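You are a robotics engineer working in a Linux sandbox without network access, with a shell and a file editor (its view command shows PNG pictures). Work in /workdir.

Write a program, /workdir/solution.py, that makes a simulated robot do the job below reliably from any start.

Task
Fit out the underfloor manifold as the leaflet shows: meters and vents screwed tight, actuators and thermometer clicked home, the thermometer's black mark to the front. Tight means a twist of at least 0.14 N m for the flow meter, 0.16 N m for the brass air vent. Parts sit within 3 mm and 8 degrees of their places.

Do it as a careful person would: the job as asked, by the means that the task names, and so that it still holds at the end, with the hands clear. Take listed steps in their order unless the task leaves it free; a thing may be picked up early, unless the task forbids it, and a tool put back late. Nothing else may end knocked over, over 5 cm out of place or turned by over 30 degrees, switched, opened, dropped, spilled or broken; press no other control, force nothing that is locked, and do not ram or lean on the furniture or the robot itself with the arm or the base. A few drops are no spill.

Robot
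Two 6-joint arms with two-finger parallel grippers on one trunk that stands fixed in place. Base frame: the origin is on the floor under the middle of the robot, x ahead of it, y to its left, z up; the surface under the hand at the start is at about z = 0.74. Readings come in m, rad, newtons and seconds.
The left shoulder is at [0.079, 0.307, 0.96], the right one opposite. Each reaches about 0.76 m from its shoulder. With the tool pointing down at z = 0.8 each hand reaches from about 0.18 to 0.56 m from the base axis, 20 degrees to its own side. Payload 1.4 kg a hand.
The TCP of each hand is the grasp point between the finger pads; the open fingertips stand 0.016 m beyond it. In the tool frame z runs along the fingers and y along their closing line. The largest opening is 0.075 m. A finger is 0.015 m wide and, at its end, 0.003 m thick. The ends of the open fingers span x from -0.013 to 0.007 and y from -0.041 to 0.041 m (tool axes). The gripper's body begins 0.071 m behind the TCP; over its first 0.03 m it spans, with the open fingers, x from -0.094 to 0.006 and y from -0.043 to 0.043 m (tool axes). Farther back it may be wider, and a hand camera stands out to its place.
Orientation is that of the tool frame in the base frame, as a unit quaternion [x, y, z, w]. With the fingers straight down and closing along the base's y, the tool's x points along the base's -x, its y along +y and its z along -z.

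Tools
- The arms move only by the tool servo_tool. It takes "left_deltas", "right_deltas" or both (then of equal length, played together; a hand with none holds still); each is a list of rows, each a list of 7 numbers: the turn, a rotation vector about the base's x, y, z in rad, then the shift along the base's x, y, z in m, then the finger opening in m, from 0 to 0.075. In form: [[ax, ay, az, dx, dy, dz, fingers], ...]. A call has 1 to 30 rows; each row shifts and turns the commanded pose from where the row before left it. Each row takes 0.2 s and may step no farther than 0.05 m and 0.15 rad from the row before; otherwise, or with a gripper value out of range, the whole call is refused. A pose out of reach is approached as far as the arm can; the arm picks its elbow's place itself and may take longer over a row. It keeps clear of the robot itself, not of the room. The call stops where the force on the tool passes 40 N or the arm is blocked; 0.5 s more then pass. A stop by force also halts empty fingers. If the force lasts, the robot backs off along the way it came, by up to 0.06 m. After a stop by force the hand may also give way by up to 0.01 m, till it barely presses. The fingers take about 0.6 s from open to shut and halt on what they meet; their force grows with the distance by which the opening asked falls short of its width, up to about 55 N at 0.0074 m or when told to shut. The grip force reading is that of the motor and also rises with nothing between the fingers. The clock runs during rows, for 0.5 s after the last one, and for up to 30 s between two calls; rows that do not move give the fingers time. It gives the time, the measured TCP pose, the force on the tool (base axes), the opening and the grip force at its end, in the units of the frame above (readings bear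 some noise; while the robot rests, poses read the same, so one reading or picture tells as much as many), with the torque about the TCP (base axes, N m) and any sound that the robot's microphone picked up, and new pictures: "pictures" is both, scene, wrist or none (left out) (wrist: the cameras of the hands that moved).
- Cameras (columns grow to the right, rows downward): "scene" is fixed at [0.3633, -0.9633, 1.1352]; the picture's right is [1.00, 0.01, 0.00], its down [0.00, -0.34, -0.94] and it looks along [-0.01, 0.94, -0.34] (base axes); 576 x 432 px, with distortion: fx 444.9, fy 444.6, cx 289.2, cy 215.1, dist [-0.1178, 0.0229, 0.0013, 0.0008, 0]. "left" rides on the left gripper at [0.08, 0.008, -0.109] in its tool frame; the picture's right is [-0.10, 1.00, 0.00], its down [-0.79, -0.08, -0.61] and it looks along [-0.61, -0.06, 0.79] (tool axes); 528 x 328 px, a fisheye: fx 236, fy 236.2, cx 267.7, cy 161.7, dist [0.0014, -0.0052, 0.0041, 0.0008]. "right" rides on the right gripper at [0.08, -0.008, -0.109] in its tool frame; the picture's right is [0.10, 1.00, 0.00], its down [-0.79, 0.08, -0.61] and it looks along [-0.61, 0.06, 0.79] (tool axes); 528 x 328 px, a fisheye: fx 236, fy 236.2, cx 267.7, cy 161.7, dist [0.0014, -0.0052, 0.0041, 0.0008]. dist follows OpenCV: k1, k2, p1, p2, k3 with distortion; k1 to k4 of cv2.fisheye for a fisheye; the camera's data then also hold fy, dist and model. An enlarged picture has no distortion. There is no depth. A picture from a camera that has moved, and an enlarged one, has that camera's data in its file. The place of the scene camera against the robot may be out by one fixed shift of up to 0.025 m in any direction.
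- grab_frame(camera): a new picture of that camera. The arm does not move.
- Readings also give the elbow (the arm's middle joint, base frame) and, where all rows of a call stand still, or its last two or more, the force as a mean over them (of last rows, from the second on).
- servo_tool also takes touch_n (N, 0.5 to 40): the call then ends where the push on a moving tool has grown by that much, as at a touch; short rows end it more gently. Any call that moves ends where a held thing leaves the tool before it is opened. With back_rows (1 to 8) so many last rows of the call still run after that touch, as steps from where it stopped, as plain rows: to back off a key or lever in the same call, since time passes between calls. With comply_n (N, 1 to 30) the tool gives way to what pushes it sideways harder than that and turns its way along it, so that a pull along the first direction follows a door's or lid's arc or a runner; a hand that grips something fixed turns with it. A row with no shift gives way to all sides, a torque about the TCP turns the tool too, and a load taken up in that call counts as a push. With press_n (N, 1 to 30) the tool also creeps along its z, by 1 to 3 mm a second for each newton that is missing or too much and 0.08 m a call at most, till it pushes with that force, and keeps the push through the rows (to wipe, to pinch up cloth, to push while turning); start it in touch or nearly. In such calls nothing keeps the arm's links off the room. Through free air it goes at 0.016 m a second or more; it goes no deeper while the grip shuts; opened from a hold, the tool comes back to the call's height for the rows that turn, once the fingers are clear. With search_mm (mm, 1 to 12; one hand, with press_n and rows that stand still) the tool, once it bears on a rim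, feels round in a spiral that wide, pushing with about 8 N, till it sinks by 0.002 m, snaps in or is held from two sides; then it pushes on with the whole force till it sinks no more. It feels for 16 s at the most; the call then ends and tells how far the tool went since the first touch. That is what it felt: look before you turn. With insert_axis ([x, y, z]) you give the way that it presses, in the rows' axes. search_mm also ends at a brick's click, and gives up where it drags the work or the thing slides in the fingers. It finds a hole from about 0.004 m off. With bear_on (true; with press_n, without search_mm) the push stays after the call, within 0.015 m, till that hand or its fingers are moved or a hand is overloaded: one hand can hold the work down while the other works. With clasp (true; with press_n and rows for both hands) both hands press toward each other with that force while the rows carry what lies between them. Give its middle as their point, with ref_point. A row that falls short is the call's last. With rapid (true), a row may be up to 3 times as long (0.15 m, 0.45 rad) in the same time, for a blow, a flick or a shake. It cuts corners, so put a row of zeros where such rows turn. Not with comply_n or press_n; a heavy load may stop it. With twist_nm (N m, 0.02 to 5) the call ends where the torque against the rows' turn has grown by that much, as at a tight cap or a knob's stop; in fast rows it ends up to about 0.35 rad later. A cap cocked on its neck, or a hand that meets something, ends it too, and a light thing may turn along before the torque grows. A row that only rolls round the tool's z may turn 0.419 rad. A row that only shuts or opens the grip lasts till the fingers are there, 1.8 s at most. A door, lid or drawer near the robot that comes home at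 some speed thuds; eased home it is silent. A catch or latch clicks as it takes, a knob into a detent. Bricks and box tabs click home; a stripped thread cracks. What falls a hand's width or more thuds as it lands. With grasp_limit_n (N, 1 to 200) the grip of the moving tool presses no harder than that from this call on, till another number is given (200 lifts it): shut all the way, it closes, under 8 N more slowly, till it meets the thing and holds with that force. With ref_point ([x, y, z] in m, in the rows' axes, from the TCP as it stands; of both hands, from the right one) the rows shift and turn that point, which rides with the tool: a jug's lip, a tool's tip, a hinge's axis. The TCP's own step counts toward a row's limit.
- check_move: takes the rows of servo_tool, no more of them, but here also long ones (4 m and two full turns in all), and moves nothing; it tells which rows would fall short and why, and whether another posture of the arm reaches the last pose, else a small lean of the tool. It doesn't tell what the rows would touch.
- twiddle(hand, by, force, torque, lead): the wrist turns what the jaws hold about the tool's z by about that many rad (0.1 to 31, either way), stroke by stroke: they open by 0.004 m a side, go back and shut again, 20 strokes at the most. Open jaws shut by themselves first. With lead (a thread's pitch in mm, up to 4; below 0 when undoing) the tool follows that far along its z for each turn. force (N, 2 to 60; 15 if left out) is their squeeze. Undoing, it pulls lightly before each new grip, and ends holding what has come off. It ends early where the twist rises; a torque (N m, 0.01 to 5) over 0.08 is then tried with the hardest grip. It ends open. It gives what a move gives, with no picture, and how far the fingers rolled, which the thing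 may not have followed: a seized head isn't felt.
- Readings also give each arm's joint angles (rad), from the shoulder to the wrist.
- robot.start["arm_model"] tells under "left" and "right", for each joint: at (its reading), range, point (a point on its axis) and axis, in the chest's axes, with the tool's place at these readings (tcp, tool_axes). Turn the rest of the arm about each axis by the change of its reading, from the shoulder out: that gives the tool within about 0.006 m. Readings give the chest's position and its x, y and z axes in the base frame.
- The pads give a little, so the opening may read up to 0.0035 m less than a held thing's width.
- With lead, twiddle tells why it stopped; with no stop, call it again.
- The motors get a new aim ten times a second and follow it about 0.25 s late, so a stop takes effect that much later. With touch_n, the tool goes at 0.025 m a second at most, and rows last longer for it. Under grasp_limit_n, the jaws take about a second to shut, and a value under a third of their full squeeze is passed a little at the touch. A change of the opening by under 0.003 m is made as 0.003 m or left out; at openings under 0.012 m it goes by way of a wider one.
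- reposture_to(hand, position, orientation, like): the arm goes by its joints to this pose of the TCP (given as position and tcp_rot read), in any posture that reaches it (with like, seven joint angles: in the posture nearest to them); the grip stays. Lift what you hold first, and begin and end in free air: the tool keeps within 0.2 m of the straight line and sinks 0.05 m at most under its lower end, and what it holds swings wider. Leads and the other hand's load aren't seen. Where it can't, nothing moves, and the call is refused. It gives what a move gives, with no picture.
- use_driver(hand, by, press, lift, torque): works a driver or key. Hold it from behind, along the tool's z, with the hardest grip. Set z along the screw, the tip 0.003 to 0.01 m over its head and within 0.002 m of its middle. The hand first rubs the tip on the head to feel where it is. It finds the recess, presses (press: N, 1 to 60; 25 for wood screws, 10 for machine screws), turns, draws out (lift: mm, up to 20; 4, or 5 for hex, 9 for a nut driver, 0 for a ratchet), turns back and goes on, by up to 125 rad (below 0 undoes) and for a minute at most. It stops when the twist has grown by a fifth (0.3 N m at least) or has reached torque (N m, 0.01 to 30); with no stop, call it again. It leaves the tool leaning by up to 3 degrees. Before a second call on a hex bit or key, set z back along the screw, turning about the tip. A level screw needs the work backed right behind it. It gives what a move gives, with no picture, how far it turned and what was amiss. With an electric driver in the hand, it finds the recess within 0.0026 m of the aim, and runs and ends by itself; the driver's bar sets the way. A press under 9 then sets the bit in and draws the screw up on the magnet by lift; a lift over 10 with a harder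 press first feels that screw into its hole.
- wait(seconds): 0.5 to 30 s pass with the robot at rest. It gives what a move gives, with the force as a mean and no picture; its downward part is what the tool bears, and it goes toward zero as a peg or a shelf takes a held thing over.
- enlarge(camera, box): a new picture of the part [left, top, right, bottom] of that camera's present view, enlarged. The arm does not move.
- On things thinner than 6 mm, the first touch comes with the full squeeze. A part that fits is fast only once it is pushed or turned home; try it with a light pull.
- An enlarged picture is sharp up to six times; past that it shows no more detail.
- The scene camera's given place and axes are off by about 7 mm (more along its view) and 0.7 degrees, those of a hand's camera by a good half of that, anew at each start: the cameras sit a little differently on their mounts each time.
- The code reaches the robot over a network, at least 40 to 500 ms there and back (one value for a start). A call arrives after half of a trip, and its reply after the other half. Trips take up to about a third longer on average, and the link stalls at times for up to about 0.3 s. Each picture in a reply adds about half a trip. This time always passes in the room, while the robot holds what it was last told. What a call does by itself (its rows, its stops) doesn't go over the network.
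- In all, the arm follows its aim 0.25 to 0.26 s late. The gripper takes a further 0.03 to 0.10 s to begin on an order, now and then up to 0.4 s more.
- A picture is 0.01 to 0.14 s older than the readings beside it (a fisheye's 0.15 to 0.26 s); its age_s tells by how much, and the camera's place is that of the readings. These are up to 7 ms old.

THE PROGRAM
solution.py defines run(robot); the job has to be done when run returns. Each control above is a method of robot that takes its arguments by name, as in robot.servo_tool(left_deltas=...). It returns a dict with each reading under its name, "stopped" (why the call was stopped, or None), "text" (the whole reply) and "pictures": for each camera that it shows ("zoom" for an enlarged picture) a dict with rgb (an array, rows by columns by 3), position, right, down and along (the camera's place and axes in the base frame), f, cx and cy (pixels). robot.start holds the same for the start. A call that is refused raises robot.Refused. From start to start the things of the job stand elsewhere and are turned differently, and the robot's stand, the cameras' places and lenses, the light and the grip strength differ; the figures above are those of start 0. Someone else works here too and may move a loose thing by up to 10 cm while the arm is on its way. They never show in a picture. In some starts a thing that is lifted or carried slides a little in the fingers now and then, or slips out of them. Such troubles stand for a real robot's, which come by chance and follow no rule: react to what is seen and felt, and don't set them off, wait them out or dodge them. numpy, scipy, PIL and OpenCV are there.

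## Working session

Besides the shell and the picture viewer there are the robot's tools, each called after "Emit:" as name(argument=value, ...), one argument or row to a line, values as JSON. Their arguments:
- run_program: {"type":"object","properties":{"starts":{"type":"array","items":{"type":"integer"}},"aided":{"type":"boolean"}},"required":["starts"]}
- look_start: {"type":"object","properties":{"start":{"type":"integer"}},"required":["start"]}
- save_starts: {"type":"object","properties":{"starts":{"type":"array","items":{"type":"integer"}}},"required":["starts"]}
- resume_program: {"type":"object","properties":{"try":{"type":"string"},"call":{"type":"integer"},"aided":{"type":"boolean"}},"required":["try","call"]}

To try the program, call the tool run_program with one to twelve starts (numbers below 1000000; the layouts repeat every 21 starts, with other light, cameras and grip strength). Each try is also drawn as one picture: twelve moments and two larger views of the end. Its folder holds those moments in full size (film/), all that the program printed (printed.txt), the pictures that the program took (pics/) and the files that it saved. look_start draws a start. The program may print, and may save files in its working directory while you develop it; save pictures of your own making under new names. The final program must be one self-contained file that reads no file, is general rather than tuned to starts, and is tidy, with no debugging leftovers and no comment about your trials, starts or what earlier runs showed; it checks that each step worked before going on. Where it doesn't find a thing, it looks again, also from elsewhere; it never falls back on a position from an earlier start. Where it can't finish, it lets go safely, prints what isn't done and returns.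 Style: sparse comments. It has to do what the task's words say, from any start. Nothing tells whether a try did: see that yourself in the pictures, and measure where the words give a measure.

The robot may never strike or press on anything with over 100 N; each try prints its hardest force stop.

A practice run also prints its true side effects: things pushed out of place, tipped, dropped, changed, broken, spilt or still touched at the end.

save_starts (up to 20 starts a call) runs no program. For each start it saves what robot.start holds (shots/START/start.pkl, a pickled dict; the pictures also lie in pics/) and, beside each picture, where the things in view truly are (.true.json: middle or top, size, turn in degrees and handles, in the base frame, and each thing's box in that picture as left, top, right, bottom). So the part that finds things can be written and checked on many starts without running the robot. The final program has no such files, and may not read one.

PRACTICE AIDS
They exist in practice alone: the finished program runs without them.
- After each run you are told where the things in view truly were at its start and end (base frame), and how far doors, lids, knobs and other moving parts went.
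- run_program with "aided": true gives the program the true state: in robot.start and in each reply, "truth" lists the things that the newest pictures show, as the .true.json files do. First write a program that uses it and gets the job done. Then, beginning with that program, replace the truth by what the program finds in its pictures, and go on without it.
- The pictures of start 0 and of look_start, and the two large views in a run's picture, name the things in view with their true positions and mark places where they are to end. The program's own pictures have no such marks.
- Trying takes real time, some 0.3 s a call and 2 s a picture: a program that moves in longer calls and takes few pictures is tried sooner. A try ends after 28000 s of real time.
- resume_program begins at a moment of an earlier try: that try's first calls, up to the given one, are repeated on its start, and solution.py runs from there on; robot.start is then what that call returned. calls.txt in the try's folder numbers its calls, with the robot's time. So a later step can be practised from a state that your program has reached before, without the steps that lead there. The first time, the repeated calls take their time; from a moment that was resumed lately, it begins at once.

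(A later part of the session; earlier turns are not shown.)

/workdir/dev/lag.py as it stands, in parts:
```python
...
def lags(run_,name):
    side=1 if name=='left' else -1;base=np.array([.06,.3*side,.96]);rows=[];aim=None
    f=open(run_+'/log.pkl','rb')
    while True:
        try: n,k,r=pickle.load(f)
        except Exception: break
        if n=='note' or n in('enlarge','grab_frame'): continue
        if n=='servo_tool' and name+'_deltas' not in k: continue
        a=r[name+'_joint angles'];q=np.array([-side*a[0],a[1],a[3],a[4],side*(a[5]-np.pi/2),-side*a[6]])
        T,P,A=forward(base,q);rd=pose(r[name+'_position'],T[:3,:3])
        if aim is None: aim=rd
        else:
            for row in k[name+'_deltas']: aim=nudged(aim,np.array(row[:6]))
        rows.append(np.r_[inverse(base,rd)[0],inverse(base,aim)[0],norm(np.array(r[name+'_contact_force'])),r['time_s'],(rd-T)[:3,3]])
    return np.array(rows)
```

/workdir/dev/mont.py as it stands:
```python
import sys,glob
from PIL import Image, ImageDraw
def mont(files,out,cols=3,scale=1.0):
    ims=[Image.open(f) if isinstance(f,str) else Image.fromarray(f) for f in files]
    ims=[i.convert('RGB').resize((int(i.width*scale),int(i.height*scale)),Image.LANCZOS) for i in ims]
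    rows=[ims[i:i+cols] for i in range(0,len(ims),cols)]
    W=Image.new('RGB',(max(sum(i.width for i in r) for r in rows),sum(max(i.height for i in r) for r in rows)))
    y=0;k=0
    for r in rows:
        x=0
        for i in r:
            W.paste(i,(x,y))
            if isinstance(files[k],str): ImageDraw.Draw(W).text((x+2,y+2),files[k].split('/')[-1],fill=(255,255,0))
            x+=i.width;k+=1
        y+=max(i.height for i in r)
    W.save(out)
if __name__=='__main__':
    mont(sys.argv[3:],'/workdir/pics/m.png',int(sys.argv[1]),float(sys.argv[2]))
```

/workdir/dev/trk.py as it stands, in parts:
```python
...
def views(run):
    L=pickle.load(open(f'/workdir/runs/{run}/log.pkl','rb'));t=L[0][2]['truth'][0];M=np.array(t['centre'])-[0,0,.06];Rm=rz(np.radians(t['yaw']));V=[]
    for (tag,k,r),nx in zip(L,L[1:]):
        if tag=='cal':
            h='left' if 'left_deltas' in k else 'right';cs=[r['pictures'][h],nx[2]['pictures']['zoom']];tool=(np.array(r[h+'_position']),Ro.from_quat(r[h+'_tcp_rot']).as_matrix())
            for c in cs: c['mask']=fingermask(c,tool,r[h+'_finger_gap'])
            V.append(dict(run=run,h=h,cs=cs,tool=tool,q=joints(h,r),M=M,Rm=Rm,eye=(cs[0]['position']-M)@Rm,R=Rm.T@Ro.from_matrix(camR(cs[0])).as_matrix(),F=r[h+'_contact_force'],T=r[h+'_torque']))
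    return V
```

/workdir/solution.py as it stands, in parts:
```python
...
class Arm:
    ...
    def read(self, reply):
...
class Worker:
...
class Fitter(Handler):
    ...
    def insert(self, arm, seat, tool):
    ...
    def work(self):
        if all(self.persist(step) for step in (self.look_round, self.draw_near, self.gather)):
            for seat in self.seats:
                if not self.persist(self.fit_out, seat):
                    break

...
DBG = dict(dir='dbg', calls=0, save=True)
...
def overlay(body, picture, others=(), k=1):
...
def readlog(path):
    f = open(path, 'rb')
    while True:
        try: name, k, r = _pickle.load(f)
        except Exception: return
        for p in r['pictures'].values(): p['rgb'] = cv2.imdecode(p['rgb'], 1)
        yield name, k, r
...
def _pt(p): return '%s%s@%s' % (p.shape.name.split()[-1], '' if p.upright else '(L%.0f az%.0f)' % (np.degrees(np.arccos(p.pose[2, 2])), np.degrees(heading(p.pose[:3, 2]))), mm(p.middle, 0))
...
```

```bash
cd /workdir && cat dev/trace.py dev/mk.sh dev/v.sh dev/r.sh dev/sub.py dev/e5.py; ls runs | tail -20; cat dev/dry.py
```

```text
def _st(arm):
    d = twist_between(arm.aim, arm.reading)
    return 'lag %s %s F %s T %s gap %.1f/%.0fN' % (mm(d[3:]), dg(d[:3]), arm.force.tolist(), arm.torque.tolist(), arm.gap * 1e3, arm.reply[arm.name + '_finger_force'])
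def _tl(arm, T):
    return '%s %s az %.0f lean %.0f room %.0f' % (arm.name[0], mm(T[:3, 3], 0), np.degrees(heading(np.cross(T[:3, 1], Z))), np.degrees(np.arctan2(-T[2, 0], -T[2, 2])), arm.room(T) * 1e3)
def _pt(p): return '%s%s@%s' % (p.shape.name.split()[-1], '' if p.upright else '(L%.0f az%.0f)' % (np.degrees(np.arccos(p.pose[2, 2])), np.degrees(heading(p.pose[:3, 2]))), mm(p.middle, 0))
def _wrap(cls, name, before=None, after=None):
    if not hasattr(cls, name): return
    f = getattr(cls, name)
    def g(*a, **k):
        if before: dlog(before(*a, **k))
        r = f(*a, **k)
        if after:
            t = after(r, *a, **k)
            if t: dlog(t)
        return r
    setattr(cls, name, g)
_wrap(Arm, 'send', after=lambda r, arm, rows, **k: '      send %d %s' % (len(rows), _st(arm)))
_wrap(Arm, 'settle', after=lambda r, arm, *a, **k: '    settle %.1f' % (r * 1e3))
_wrap(Arm, 'feel', after=lambda r, arm, *a, **k: '  feel left %.1f %s' % (r * 1e3, _st(arm)))
_wrap(Arm, 'grasp', after=lambda r, arm, w, *a: '  grasp %.1f %s' % (w * 1e3, _st(arm)))
_wrap(Handler, 'take', before=lambda s, arm, p, T, w: '* take %s %s' % (_pt(p), _tl(arm, T)))
_wrap(Handler, 'see_grip', after=lambda r, s, arm, p: '  grip %s %s tilt %s' % (r, mm(arm.grip[:3, 3]), dg(arm.grip[:2, 2])))
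_wrap(Handler, 'put_down', before=lambda s, arm, pl, T: '* put_down %s -> %s' % (_tl(arm, T), _pt(Body(arm.held.shape, T @ arm.grip))))
_wrap(Fitter, 'pull', before=lambda s, sh: '* pull %s from %s %s' % (mm(sh), mm(s.bench.manifold.pose[:2, 3]), dg(s.calibration.state[62])), after=lambda r, s, sh: '* pulled %s %s' % (mm(s.bench.manifold.pose[:2, 3]), dg(s.calibration.state[62])))
_wrap(Fitter, 'sight', after=lambda r, s, arm, seat: '  sight %s tilt %s' % (mm(s.offset(seat, arm.held)), dg(arm.held.pose[:2, 2])))
_wrap(Fitter, 'insert', before=lambda s, arm, seat, T: '* insert %s %s' % (seat.shape.name, _tl(arm, T)))
_wrap(Planner, 'stroke', after=lambda r, s, p: '* stroke %d deg %s' % (5 * len(r[1]) - 5, _tl(r[0], r[1][0])))
_wrap(Fitter, 'fit_out', after=lambda r, s, seat: '* DONE %s %s t=%.0f cpu=%.0f' % (seat.shape.name, mm(seat.home[:2], 0), s.active.reply['time_s'], _time.process_time()))
_wrap(Fitter, 'press', before=lambda s, seat: '* press', after=lambda r, s, seat: '* pressed twist %s' % dg(s.twist(seat.part)))
_wrap(Handler, 'read_dial', after=lambda r, s, p, pic: '  dial %s' % dg(s.twist(p)))
_wrap(Fitter, 'look_round', after=lambda r, s: '* stock %s missing %s' % (' '.join(_pt(p) for p in s.bench.loose).replace('.0', '').replace(', ', ','), [m.name for m in s.missing()]))
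_T0 = Trouble.__init__
Trouble.__init__ = lambda s, *a: (dlog('* TROUBLE', *a), _T0(s, *a))[1]
def scene(robot, P, half=.05):
    d = robot.start['pictures']['scene']; C = camera_pose(d); p = carry(inv(C), P); u = p[:2] / p[2]; u = u * (1 + d['dist'][0] * (u @ u)) * d['f'] + (d['cx'], d['cy']); s = half * d['f'] / norm(p)
    r = robot.enlarge(camera='scene', box=[int(x) for x in (max(0, u[0] - s * 4 / 3), max(0, u[1] - s), min(576, u[0] + s * 4 / 3), min(432, u[1] + s))])
    _N[0] += 1; cv2.imwrite('%s/%04d.jpg' % (DBG['dir'], _N[0]), r['pictures']['zoom']['rgb'][..., ::-1]); dlog('   scene#%d' % _N[0])
def truth(robot, arm, name, near):
    r = robot.grab_frame(camera=arm.name if arm else 'scene')
    L = [t for t in r.get('truth', []) if name in t['name']]; M = [t for t in r.get('truth', []) if 'manifold' in t['name']]
    if L and M:
        t = min(L, key=lambda t: norm(t['centre'] - near))
        dlog('* TRUTH', t['name'], mm(carry(inv(pose((*M[0]['centre'][:2], TABLE), about(Z, M[0]['yaw'] * DEG))), t['centre'])), {k: v for k, v in t.items() if k not in ('box', 'size', 'name', 'centre')}, M[0]['centre'], M[0]['yaw'])
    else: dlog('* TRUTH none', len(L), len(M))
START = int(_os.getcwd().split('start')[-1].split('_')[0]) if 'start' in _os.getcwd() else -1
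#!/bin/bash
cd /workdir; cat src/*.py dev/hooks.py "$@" dev/tail.py > solution.py; python -m py_compile solution.py && wc -l solution.py
#!/bin/bash
# v.sh RUN START [pattern] : short view of a dev log
cd /workdir; grep -E "${3:-\] \*|  ! |real time|Error}" runs/$1_start$2/dev.txt | sed 's/\.0\([],]\)/\1/g; s/, /,/g' | cut -c1-${4:-150}
#!/bin/bash
# r.sh RUN START FROM TO [exclude] 
cd /workdir; awk -F'[][]' -v a=$3 -v b=$4 '/^\[/ && $2>=a && $2<=b' runs/$1_start$2/dev.txt | grep -Ev "${5:-zzzz}" | sed 's/\.0\([],]\)/\1/g; s/, /,/g; s/  */ /g' | cut -c1-${6:-130}
def sub(f,a,b):
    f='/workdir/'+f if '/' in f else [g for g in __import__('glob').glob('/workdir/src/*') if f in g.split('/')[-1]][0]
    s=open(f).read(); assert s.count(a)==1,(f,s.count(a),a); open(f,'w').write(s.replace(a,b))
def cut(f,a,b,new):
    """replace from the start of a up to the start of b (None: end of file)"""
    f='/workdir/'+f if '/' in f else [g for g in __import__('glob').glob('/workdir/src/*') if f in g.split('/')[-1]][0]
    s=open(f).read(); assert s.count(a)==1,(f,s.count(a),a); i=s.index(a); j=len(s) if b is None else s.index(b,i+1); open(f,'w').write(s[:i]+new+s[j:])
_leaflet=leaflet
def leaflet():
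    S=_leaflet();return [S[i] for i in {18:(10,4),11:(11,12,15,16),4:(0,6),12:(4,5)}[START]]
_fo=Fitter.fit_out
def _fo2(F,seat):
    _fo(F,seat);robot=F.active.robot;truth(robot,F.active,seat.shape.name,seat.part.middle);scene(robot,seat.part.middle)
Fitter.fit_out=_fo2
_ea=Fitter.easiest
Fitter.easiest=lambda s,parts,goal=None:_ea(s,[p for p in parts if not p.upright] or parts,goal)
009_start7
009_start8
009_start9
010_start11
010_start12
010_start16
010_start2
010_start3
010_start5
011_start0
011_start12
011_start18
011_start4
012_start11
012_start12
012_start18
012_start4
013_start11
013_start18
013_start4
exec(open('/workdir/dev/off.py').read())
class Dry:
    class Refused(Exception): pass
    def __init__(s,F): s.F=F;s.aim={a.name:a.aim for a in F.arms};s.t=0;s.width=0;s.turned=0;s.mode=None;s.start=F.arms[0].robot.start
    def servo_tool(s,**k):
        DBG['calls']+=1
        a=s.F.arms['left_deltas' in k];n=a.name;rows=np.array(k[n+'_deltas']);assert len(rows)<=30 and norm(rows[:,:3]).max()<=.15 and norm(rows[:,3:6]).max()<=.05,rows
        for r in rows: s.aim[n]=nudged(s.aim[n],r[:6])
        s.t+=.2*len(rows)+.7;q,sp=inverse(a.base,s.aim[n]);g=rows[-1,6];r=dict(a.reply)
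        if sp<0 or (q<JOINT_LOW).any() or (q>JOINT_HIGH).any(): dlog('* LIMIT',dg(q,0),mm(sp))
        if g==0 and s.mode=='screw': s.turned-=rows[:,2].sum()
        r.update({'time_s':s.t,'stopped':None,'text':'heard: snap' if s.mode=='press' else '',n+'_position':s.aim[n][:3,3],n+'_joint angles':[-a.side*q[0],q[1],0,q[2],q[3],a.side*q[4]+np.pi/2,-a.side*q[5]],
          n+'_finger_gap':g or s.width/1.043,n+'_torque':[0,0,.3 if s.turned>18 and g==0 else .03]});return r
    def pic(s,n):
        a=s.F.arms[n=='left'];C=s.aim[n]@a.mount;return dict(a.lens,position=C[:3,3],right=C[:3,0],down=C[:3,1],along=C[:3,2])
    def grab_frame(s,camera): DBG['calls']+=1;s.t+=.4;return dict(text='',pictures={camera:s.pic(camera)})
    def enlarge(s,camera,box): DBG['calls']+=1;s.t+=.4;return dict(text='',pictures=dict(zoom=s.pic(camera)))
search=fit=lambda body,*a,**k:Fit(body.pose,.7,200,np.zeros((6,6)),np.zeros(6))
tint_scores=lambda b,p,o,poses,g:np.ones(poses.shape[:-2])
suspects=lambda *a:[]
Bench.chart=lambda *a:None
def _mode(name):
    f=getattr(Fitter,name)
    def g(s,seat):
        R=s.arms[0].robot;R.mode,R.turned=name,0
        try: return f(s,seat)
        finally: R.mode=None
    setattr(Fitter,name,g)
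_mode('screw');_mode('press')
_g=Arm.grasp
Arm.grasp=lambda a,w,*f:(setattr(a.robot,'width',w),_g(a,w,*f))[1]
def dry(s,log='/tmp/dry.txt',edit=None):
    F=world(s);R=Dry(F);b=F.bench;rng=np.random.default_rng(s);DBG['log']=log;open(log,'w');DBG['calls']=0
    for sh in (ACTUATOR,COLLAR,RING):
        while len(b.of(sh))<4:
            p=np.array([rng.uniform(.35,.69),rng.uniform(-.4,-.15),TABLE])
            if b.elbow_room(p[None])[0]>.05: b.parts.append(Body(sh,shifted(sh.resting(93*DEG*(sh is ACTUATOR and rng.random()<.6),rng.uniform(0,7)),p)))
    for a in F.arms: a.robot=R
    if edit: edit(F)
    t=time.time();F.work();F.persist(F.withdraw)
    print(s,'done',sum(x.done for x in F.seats),'sim %.0f calls %d cpu %.0f'%(R.t,DBG['calls'],time.time()-t),{k:open(log).read().count(k) for k in('put_down','TROUBLE','LIMIT')});return F
if __name__=='__main__':
    for s in sys.argv[1:]: dry(int(s),'/tmp/dry%s.txt'%s)
```

```bash
cd /workdir && cat dev/hooks.py dev/tail.py; dev/v.sh 013 4 | head -80
```

```text
# ================================================================ DEV HOOKS
import pickle as _pickle, os as _os, time as _time, traceback as _tb
np.set_printoptions(precision=4, suppress=True, linewidth=200)
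_N = [0]
DBG = dict(dir='dbg', calls=0, save=True)
def dlog(*a):
    with open(DBG.get('log', 'dev.txt'), 'a') as f: print('[%d]' % DBG['calls'], *a, file=f)
def mm(v, n=1): return np.round(np.asarray(v) * 1e3, n).tolist()
def dg(v, n=1): return np.round(np.asarray(v) / DEG, n).tolist()
def overlay(body, picture, others=(), k=1):
    im = np.ascontiguousarray(picture.rgb).copy()
    im[picture.blind > 0] = im[picture.blind > 0] * 0.8 + np.array([0, 0, 50])
    im = cv2.resize(im, None, fx=k, fy=k, interpolation=cv2.INTER_CUBIC)
    pts, _, _ = seen_edges(body, picture, others)
    t = edge_terms(body, picture, others, picture.soft)
    if t:
        w = (t[2] * np.exp(-0.5 * t[1] ** 2)).max(1)
        for u, wi in zip(picture.project(pts), w):
            cv2.circle(im, tuple(np.round((u * k + (k - 1) / 2) * 16).astype(int)), 16, (0, 255, 0) if wi > .3 else (255, 0, 255), -1, cv2.LINE_AA, 4)
    return im
_search = search
def search(body, pictures, others, spread, **k):
    r = _search(body, pictures, others, spread, **k)
    if DBG['save'] and 'count' not in k:
        _N[0] += 1
        _os.makedirs(DBG['dir'], exist_ok=True)
        d = twist_between(body.pose, r.pose)
        dlog('   fit#%d %s s=%.2f n=%d u=%.0f d=%s %s' % (_N[0], body.shape.name, r.score, r.count, r.surprise, mm(d[3:]), dg(d[:3])))
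        im = overlay(Body(body.shape, r.pose), pictures[-1], [o for o in others if o is not body])
        cv2.imwrite('%s/%04d.jpg' % (DBG['dir'], _N[0]), im[..., ::-1], [cv2.IMWRITE_JPEG_QUALITY, 88])
    return r
_hunt = hunt
def hunt(shape, picture, others, *a):
    r = _hunt(shape, picture, others, *a)
    if DBG['save']:
        _N[0] += 1; _os.makedirs(DBG['dir'], exist_ok=True)
        dlog('   hunt#%d %s s=%.2f c=%.2f n=%d at %s tilt %.0f' % (_N[0], shape.name, r.score, r.colour, r.count, mm(r.pose[:3, 3], 0), np.degrees(np.arccos(r.pose[2, 2].clip(-1, 1)))))
        cv2.imwrite('%s/%04d.jpg' % (DBG['dir'], _N[0]), overlay(Body(shape, r.pose), picture, others)[..., ::-1], [cv2.IMWRITE_JPEG_QUALITY, 88])
    return r
_KNOWN = ('time_s', 'left_', 'right_', 'chest', 'left joints', 'right joints', 'stops so far', 'stopped')
class _Rec:
    def __init__(s, robot):
        s.seen = {}; s._r = robot; s.start = robot.start; s.Refused = robot.Refused
        s._f = open('log.pkl', 'wb'); s._put('start', {}, robot.start)
    def _put(s, name, k, r):
        for t in r.get('truth') or []: s.seen[t['name'], tuple(t['centre'])] = t
        r = dict(r); r['pictures'] = {c: dict(p, rgb=cv2.imencode('.png', p['rgb'], [cv2.IMWRITE_PNG_COMPRESSION, 1])[1]) for c, p in r.get('pictures', {}).items()}
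        _pickle.dump((name, k, r), s._f); s._f.flush()
    def note(s, tag, d): _pickle.dump(('note', tag, dict(d, pictures={})), s._f); s._f.flush()
    def __getattr__(s, name):
        def call(**k):
            r = getattr(s._r, name)(**k); DBG['calls'] += 1; s._put(name, k, r); s.last = r
            if name not in ('enlarge', 'grab_frame'):
                extra = [l for l in r['text'].split('\n') if l and not l.startswith(_KNOWN)]
                if extra or r.get('stopped'): dlog('   !', name, 'stopped=%s' % r.get('stopped'), extra)
            return r
        return call
def readlog(path):
    f = open(path, 'rb')
    while True:
        try: name, k, r = _pickle.load(f)
        except Exception: return
        for p in r['pictures'].values(): p['rgb'] = cv2.imdecode(p['rgb'], 1)
        yield name, k, r
_run = run
def run(robot):
    t = _time.time()
    try: _run(_Rec(robot))
    except Exception: dlog(_tb.format_exc()); print("CRASH", _tb.format_exc()[-80:])
    import resource; dlog('real time %.0f cpu %.0f mem %d' % (_time.time() - t, _time.process_time(), resource.getrusage(0).ru_maxrss // 1024))
[48] * stock actuator(L92 az-102)@[710,-216,761] actuator@[653,-308,766] collar@[456,-311,749] collar@[317,104,749] collar@[315,-42,749] collar@[324,2
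[54] * take collar@[313,107,749] r [312,105,762] az 60 lean 7 room 44
[64] * put_down r [368,-464,761] az -30 lean 8 room 102 -> collar@[370,-465,749]
[84] * take ring@[299,24,747] r [298,23,762] az 45 lean 8 room 86
[95] * put_down r [309,-225,760] az 15 lean 6 room 74 -> ring@[310,-225,747]
[113] * take collar@[313,-40,749] r [311,-42,762] az 45 lean 7 room 96
[123] * put_down r [398,-375,761] az -15 lean 6 room 97 -> collar@[400,-375,749]
[147] * take ring@[310,-114,747] l [309,-112,761] az -60 lean 7 room 40
[157] * put_down l [339,300,760] az -15 lean 6 room 81 -> ring@[340,300,747]
[171] * pull [-90,0,0] from [517.1,48.4] -107.2
[190] * pulled [515.7,47.2] -107.5
[190] * pull [-90,0,0] from [515.7,47.2] -107.5
[216] * pulled [427.1,42.3] -108.7
[222] * take actuator(L92 az-102)@[704,-216,761] r [700,-215,764] az -12 lean 45 room 24
[232] * put_down r [459,-316,766] az 45 lean 15 room 91 -> actuator(L93 az-45)@[460,-315,761]
[237] * TROUBLE something has been put on the free spot
[244] * take meter@[468,479,787] l [466,477,783] az 33 lean 7 room 71
[254] * insert flow meter l [497,105,869] az -19 lean 8 room 24
[271] * stroke 170 deg l [498,103,875] az 61 lean 20 room 21
[358] * DONE flow meter [-82,48] t=664 cpu=83
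[359] * TRUTH flow meter [-83,47.6,135] {'yaw': -138,'tilt': 0,'foot_top_z': [0.842,0.908]} [0.413,0.043,0.8] -109.0
[364] * take collar@[321,226,749] l [319,228,762] az -45 lean 15 room 60
[374] * insert locking collar l [496,107,885] az -19 lean 15 room 51
[403] * DONE locking collar [-82,48] t=726 cpu=91
[404] * TRUTH red locking collar [-83,47.6,135] {'yaw': -114,'tilt': 0,'foot_top_z': [0.866,0.884]} [0.413,0.043,0.8] -109.0
[405] * put_down r [309,-554,766] az -45 lean 15 room 100 -> actuator(L93 az-135)@[310,-555,761]
[423] real time 1051 cpu 94 mem 184
```

View /workdir/start0/pics/000_scene.png

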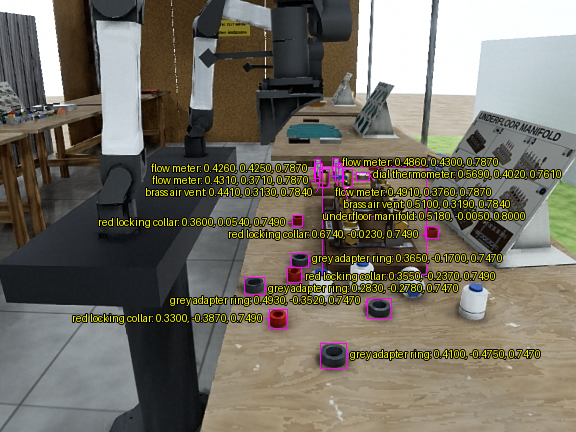

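```bash
cd /workdir && dev/r.sh 013 4 300 356 "fit#" 140; echo; dev/v.sh 013 18; 
```

```text
[300] send 2 lag [1.3,-0.7,1.7] [-0.1,-0,0.3] F [-3.27,0.84,-0.71] T [0.03,-0.01,0.04] gap 35.0/0N
[302] send 35 lag [2.7,-2.6,1.1] [-0.2,-0.3,-1.4] F [-2.6,1.9,0.1] T [0,-0.01,-0.03] gap 35.0/0N
[303] send 2 lag [-0.1,-1.2,1.3] [0.1,-0,-0.5] F [-0.72,0.57,2.21] T [-0.03,0.04,-0.02] gap 23.8/33N
[303] grasp 23.5 lag [-0.1,-1.2,1.3] [0.1,-0,-0.5] F [-0.72,0.57,2.21] T [-0.03,0.04,-0.02] gap 23.8/33N
[304] send 12 lag [0.3,0.1,1] [0.2,-0.5,1.7] F [1.3,-0.4,3.3] T [-0.16,-0.04,0.06] gap 23.8/33N
[305] send 11 lag [0.7,0,0.6] [-0.1,-0.3,1.8] F [-2.3,0.6,-0.2] T [0.02,0.11,0.04] gap 23.8/33N
[306] send 11 lag [1,-0.3,0.8] [0.1,0.3,1.2] F [-3.2,1,0.3] T [0.09,0.12,0.05] gap 23.8/33N
[307] send 2 lag [1.1,-0.2,0.9] [0,0.3,0.7] F [-1.92,0.19,-0.2] T [0.01,-0.06,0.01] gap 35.3/0N
[309] send 35 lag [2,-2,1.8] [-0.3,0,-0.8] F [-0.3,0.8,0.7] T [-0.01,0.01,-0.02] gap 35.3/0N
[310] send 2 lag [-0.1,-1.2,0.7] [0.2,0.1,-0.2] F [1.29,-0.6,1.65] T [-0.05,0.04,-0.04] gap 23.6/33N
[310] grasp 23.5 lag [-0.1,-1.2,0.7] [0.2,0.1,-0.2] F [1.29,-0.6,1.65] T [-0.05,0.04,-0.04] gap 23.6/33N
[311] send 12 lag [0.7,0.2,-0.1] [0.3,-0.2,1.7] F [1.6,-1.1,2.9] T [-0.19,-0.06,0.06] gap 23.6/33N
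[312] send 11 lag [1.3,0,0] [0.2,0.1,1.4] F [-2.7,0.8,-0.1] T [-0.02,-0.07,0.06] gap 23.6/33N
[313] send 11 lag [1.2,-0.1,-0.1] [0.3,0.2,1.7] F [-4.8,0.9,0] T [0.08,0.04,0.04] gap 23.6/33N
[314] send 2 lag [1.1,-0.3,0.1] [0.2,0.1,0.5] F [-1.92,0.35,-0.76] T [0.04,-0.03,0.02] gap 35.0/0N
[316] send 35 lag [2.7,-2.8,0.9] [-0.3,-0.5,-1.4] F [-3.6,2.4,0] T [-0.03,0.01,0.04] gap 35.0/0N
[317] send 2 lag [-0.3,-1.4,0.9] [0.1,0,-0.3] F [0.2,0.34,1.89] T [-0.01,0.08,-0.06] gap 23.8/33N
[317] grasp 23.5 lag [-0.3,-1.4,0.9] [0.1,0,-0.3] F [0.2,0.34,1.89] T [-0.01,0.08,-0.06] gap 23.8/33N
[318] send 12 lag [-0.4,0.6,0.5] [0.4,-0,1.5] F [1,-1.6,5] T [-0.11,-0.05,0.04] gap 23.8/33N
[319] send 11 lag [0.5,1,0.4] [0.1,0.1,1.6] F [-3.9,1.5,-0.1] T [-0.04,-0.07,0.02] gap 23.8/33N
[320] send 11 lag [1.6,1.1,0.7] [0.4,0.4,1.6] F [-3.5,0.7,0.3] T [0.12,0.06,0.06] gap 23.8/32N
[321] send 2 lag [1.7,0.1,0.8] [0.1,0.2,0.4] F [-3.19,1.15,-0.66] T [0.01,-0.01,0.02] gap 35.3/0N
[323] send 35 lag [2.8,-2.6,0.7] [-0.4,-0.3,-1.1] F [-3.6,1.7,0.8] T [-0.03,0.01,0] gap 35.3/0N
[324] send 2 lag [0.1,-0.8,1.2] [0.1,0,-0.1] F [0.62,-0.12,3.07] T [-0.02,0.04,0] gap 23.8/30N
[324] grasp 23.5 lag [0.1,-0.8,1.2] [0.1,0,-0.1] F [0.62,-0.12,3.07] T [-0.02,0.04,0] gap 23.8/30N
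[325] send 12 lag [0.7,0.4,0.7] [0.2,-0.2,2.6] F [1.3,-2,4.9] T [-0.06,-0.06,0.24] gap 23.6/30N
[326] send 11 lag [1.5,-0.6,0.4] [-0.2,0.1,2.3] F [-3.6,0.9,-0.6] T [0.05,-0.02,0.2] gap 23.8/30N
[327] send 11 lag [1.3,-0.1,0.5] [0.3,0.6,2.6] F [-3.1,0,-0.1] T [0.02,-0.07,0.18] gap 23.8/30N
[328] send 2 lag [1.3,-0.1,-0] [0.1,0.2,0.4] F [0.73,-0.45,0.41] T [0.03,-0.03,0] gap 35.3/0N
[330] send 35 lag [3.1,-2.5,1] [-0.4,-0.4,-1.2] F [-3.1,1.9,-1.4] T [-0.02,-0.02,-0.02] gap 35.3/0N
[331] send 2 lag [0.4,-0.1,1.3] [-0.1,-0,-0.3] F [-0.1,-0.29,2.43] T [0.06,0.15,0.02] gap 23.8/33N
[331] grasp 23.5 lag [0.4,-0.1,1.3] [-0.1,-0,-0.3] F [-0.1,-0.29,2.43] T [0.06,0.15,0.02] gap 23.8/33N
[332] send 12 lag [2,-0.1,-0.2] [0.2,-0.5,3.1] F [2.7,-0.9,-0.3] T [-0.01,0,0.23] gap 23.8/30N
[333] send 11 lag [1.2,-0.1,-0.2] [-0.1,0.3,3] F [-3.1,0.4,0.2] T [0.05,-0.02,0.22] gap 23.8/30N
[334] send 11 lag [1.5,0.4,-0] [0.3,0.6,2.8] F [-3.5,0.7,0] T [0.03,-0.03,0.2] gap 23.8/30N
[335] send 2 lag [3.2,-0.3,1.4] [0,-0,0.4] F [-2.49,0.68,-0.21] T [-0.01,0.01,-0.02] gap 35.3/0N
[337] send 35 lag [3.3,-2.2,0.9] [-0.5,-0.3,-1.1] F [-3.5,0.8,-0.6] T [-0.01,0.02,0] gap 35.3/0N
[338] send 2 lag [0.5,-0.6,1.1] [0,0.1,-0.2] F [-1.29,0.56,1.61] T [0.01,0.04,-0.06] gap 23.6/30N
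[338] grasp 23.5 lag [0.5,-0.6,1.1] [0,0.1,-0.2] F [-1.29,0.56,1.61] T [0.01,0.04,-0.06] gap 23.6/30N
[339] send 12 lag [2.8,0.2,-0.3] [0,-0.4,3.1] F [2.6,-1.6,1.7] T [0.02,0.03,0.24] gap 23.8/30N
[340] send 11 lag [1.3,0,-0.7] [-0.1,0.4,2.2] F [-3.4,1.3,0.3] T [0.04,-0.07,0.25] gap 23.8/30N
[341] send 11 lag [1.4,-0.5,-0.2] [0.2,0.5,2.7] F [-4.1,1.4,-0.4] T [0.06,-0.08,0.2] gap 23.8/30N
[342] send 2 lag [1.3,-1.1,0.2] [0,0.4,0.7] F [-1.77,0.37,-0.55] T [0.02,0.02,-0.02] gap 35.3/0N
[344] send 35 lag [2.9,-2.7,0.7] [-0.4,-0.3,-1] F [-3,2.2,-0.3] T [-0.02,-0.02,0] gap 35.3/0N
[345] send 2 lag [0.4,-0.7,0.4] [-0,0.3,-0] F [-1.25,1,0.03] T [0.02,0,-0.04] gap 23.8/32N
[345] grasp 23.5 lag [0.4,-0.7,0.4] [-0,0.3,-0] F [-1.25,1,0.03] T [0.02,0,-0.04] gap 23.8/32N
[346] send 12 lag [2.9,-0.3,-0.8] [-0.1,-0.4,3.4] F [2.4,-1.4,3.5] T [0.03,0.02,0.25] gap 23.8/33N
[347] send 11 lag [1.4,0.1,-0.4] [-0.1,0.2,3] F [-0.7,0,-0.9] T [0.01,-0.02,0.22] gap 23.8/33N
[348] send 11 lag [1.4,-0,0.3] [0.4,0.5,2.8] F [-3.9,0.9,-0.3] T [0.01,-0.08,0.25] gap 23.8/33N
[349] send 2 lag [3.1,-0.4,1.5] [0,-0,0.6] F [-2.13,0.29,-0.62] T [0.01,-0.01,0.01] gap 35.3/0N
[351] send 35 lag [3.5,-1.9,1] [-0.5,-0.3,-0.9] F [-2.9,0.6,-0.8] T [0.02,-0.02,-0.05] gap 35.3/0N
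[352] send 2 lag [0.4,-0.6,1.3] [0,0.2,-0.1] F [-0.46,0.69,0.25] T [-0.05,0.1,-0.03] gap 23.6/32N
[352] grasp 23.5 lag [0.4,-0.6,1.3] [0,0.2,-0.1] F [-0.46,0.69,0.25] T [-0.05,0.1,-0.03] gap 23.6/32N
[353] send 12 lag [3.3,0.3,0] [-0.1,-0.4,3.5] F [2.3,-0.8,2.4] T [0.05,-0.01,0.26] gap 23.8/34N
[354] send 2 lag [1.6,0.3,-1.2] [0.1,-0,0.7] F [0.87,-0.69,0.5] T [0,-0.02,-0.01] gap 37.2/0N
[355] send 3 lag [1.8,-1,0.7] [-0.1,-0.4,-0] F [-3.1,1.6,0.2] T [0.01,0.01,-0.03] gap 37.2/0N
[356] send 5 lag [4.3,-2.3,-3.4] [-0.1,-0.6,-0] F [0,0.3,-1] T [0.01,-0.05,0] gap 37.2/0N

[60] * stock collar@[607,61,749] collar@[277,317,749] ring@[713,-208,747] collar@[266,113,749] actuator(L93 az-50)@[400,-260,761] actuator@[507,-255,7
[64] * take collar@[611,63,749] l [608,68,759] az -60 lean 37 room 29
[74] * put_down l [366,566,757] az 45 lean 37 room 81 -> collar@[370,570,749]
[96] * take ring@[639,-196,747] r [634,-196,760] az 0 lean 30 room 34
[107] * put_down r [365,-448,758] az -15 lean 31 room 63 -> ring@[370,-450,747]
[132] * take thermometer@[500,453,761] l [498,454,782] az -26 lean 7 room 56
[143] * insert thermometer l [460,157,880] az -43 lean 7 room 43
[168] * press
[183]    ! servo_tool stopped=None ['heard: snap']
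[188] * pressed twist 0.4
[188] * DONE thermometer [-138,48] t=213 cpu=59
[189] * TRUTH dial thermometer [-138.7,47.3,119] {'yaw': -86,'tilt': 1,'foot_top_z': [0.842,0.876]} [0.417,0.025,0.8] -87.0
[194] * take vent@[465,357,784] l [461,356,801] az 19 lean 23 room 114
[205] * insert air vent l [375,-130,862] az -58 lean 23 room 37
[228] * stroke 230 deg r [378,-133,870] az 148 lean 0 room 19
[286] * DONE air vent [146,-48] t=393 cpu=68
[287] * TRUTH brass air vent [145.8,-46.7,107] {'yaw': -145,'tilt': 0,'foot_top_z': [0.817,0.877]} [0.417,0.025,0.8] -87.0
[289] real time 496 cpu 68 mem 183
```

```bash
cd /workdir && ls runs/013_start4 && du -sh runs && df -h . | tail -1 && cat dev/off.py dev/ld.py && cat runs/013_start4/printed.txt | tail -5
```

```text
calls.txt
dbg
dev.txt
film
film.png
log.pkl
pics
printed.txt
solution.py
1.6G	runs
/dev/vda        252G  3.2G   78G   4% /
exec(open('/workdir/dev/ld.py').read())
exec(open('/workdir/dev/trace.py').read())
class Fake: pass
def world(s):
    R=Fake();R.start=pickle.load(open('/workdir/shots/%d/start.pkl'%s,'rb'));F=Fitter(R);b=F.bench;seen={}
    for f in glob.glob('/workdir/shots/%d/pics/*true.json'%s):
        for t in json.load(open(f))['things']: seen[t['name'],tuple(t['centre'])]=t
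    for t in seen.values():
        c=np.array(t['centre']);n=t['name']
        if 'manifold' in n: b.manifold=Body(MANIFOLD,pose((*c[:2],TABLE),about(Z,t['yaw']*DEG)));F.calibration.move_manifold(b.manifold.pose,0,0)
        elif 'rack' in n: b.rack=Body(RACK,pose((*c[:2],TABLE),about(Z,t['yaw']*DEG)))
        for sh in (COLLAR,RING,ACTUATOR):
            if sh.name in n: b.parts.append(Body(sh,shifted(sh.resting(t.get('tilt',0)*DEG*(t.get('tilt',0)>45),t['yaw']*DEG),(*c[:2],TABLE))))
    m=np.mean([t['centre'] for t in seen.values() if 'flow' in t['name']],0);th=np.mean([t['centre'] for t in seen.values() if 'thermo' in t['name']],0)
    Rr=about(Z,heading(th-m)-heading(np.array([7.5,110])));b.rack=Body(RACK,pose((*(m-Rr@(-.0275,-.045,0))[:2],TABLE),Rr))
    for sh,o in RACK_HOLES: b.parts.append(Body(sh,b.rack.pose@pose(o)));b.parts[-1].attach(b.rack)
    c=b.CELLS;b.depths=np.minimum(np.minimum(c[...,0]-.22,.8-c[...,0]),.6-np.abs(c[...,1]))
    return F
import resource;resource.setrlimit(resource.RLIMIT_DATA,(2500<<20,2500<<20))
import glob,sys
sys.path.insert(0,'/workdir/dev')
from mont import mont
for _f in sorted(glob.glob('/workdir/src/*.py'))+['/workdir/dev/hooks.py']: exec(compile(open(_f).read(),_f,'exec'))
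DBG['save']=False;DBG['log']='/dev/stdout'
import pickle,time,json
Setback: something has been put on the free spot.
The manifold is fitted out.
```

```bash
cd /workdir && cat > dev/replay.py <<'EOF'
"""replay(run) -> namespace of that run's solution, and a function go(until) that replays its log."""
import resource;resource.setrlimit(resource.RLIMIT_DATA,(2500<<20,2500<<20))
import os,sys,pickle,time
sys.path.insert(0,'/workdir/dev')
from mont import mont
class Halt(BaseException): pass
def load(run):
    global RUN
    RUN='/workdir/runs/'+run
    d='/tmp/rp_'+run;os.makedirs(d,exist_ok=True);os.chdir(d);open('dev.txt','w')
    exec(compile(open(RUN+'/solution.py').read(),RUN+'/solution.py','exec'),globals())
    DBG['save']=False
class Rep:
    class Refused(Exception): pass
    def __init__(s,until):
        s.log=readlog(RUN+'/log.pkl');s.start=next(s.log)[2];s.until=until
    def __getattr__(s,name):
        def call(**k):
            if DBG['calls']>=s.until: raise Halt
            n,kk,r=next(s.log);DBG['calls']+=1
            assert n==name,(DBG['calls'],n,name)
            return r
        return call
def go(until):
    global F,R,FRAMES
    R=Rep(until);F=Fitter(R)
    try: F.work()
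    except Halt as h:
        FRAMES={};tb=h.__traceback__
        while tb: FRAMES[tb.tb_frame.f_code.co_name]=tb.tb_frame.f_locals;tb=tb.tb_next
    return F
EOF
cat > /tmp/a.py <<'EOF'
exec(open('/workdir/dev/replay.py').read())
load('013_start4')
_ts=Worker.take_stock
def ts(s,arm,pic,*a):
    b=list(s.bench.parts);_ts(s,arm,pic,*a)
    rem=[p for p in b if p not in s.bench.parts];add=[p for p in s.bench.parts if p not in b]
    if rem or add: print(DBG['calls'],'-',[_pt(p) for p in rem],'+',[_pt(p) for p in add])
    for p in rem:
        im=overlay(p,pic,[],2);cv2.imwrite('/tmp/rem%d.png'%DBG['calls'],im[...,::-1])
Worker.take_stock=ts
go(240)
EOF
timeout 500 python /tmp/a.py | sed 's/\.0//g'
```

```text
16 - [] + ['collar@[323, 227, 749]', 'actuator(L92 az-102)@[710, -216, 761]', 'actuator@[653, -308, 766]']
31 - ['collar@[323, 227, 749]'] + ['collar@[456, -311, 749]', 'collar@[317, 104, 749]', 'collar@[315, -42, 749]', 'collar@[324, 225, 749]', 'actuator@[523, -233, 765]', 'actuator@[416, -242, 766]', 'ring@[472, -415, 747]', 'ring@[312, -113, 748]', 'ring@[302, 23, 747]']
35 - [] + ['ring@[323, -366, 747]']
108 - ['collar@[456, -311, 749]'] + ['collar@[457, -309, 749]']
146 - ['actuator@[415, -239, 766]', 'collar@[457, -308, 749]'] + []
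237 - [] + ['collar@[455, -310, 749]', 'actuator@[414, -240, 766]']
Setback: something has been put on the free spot.
```

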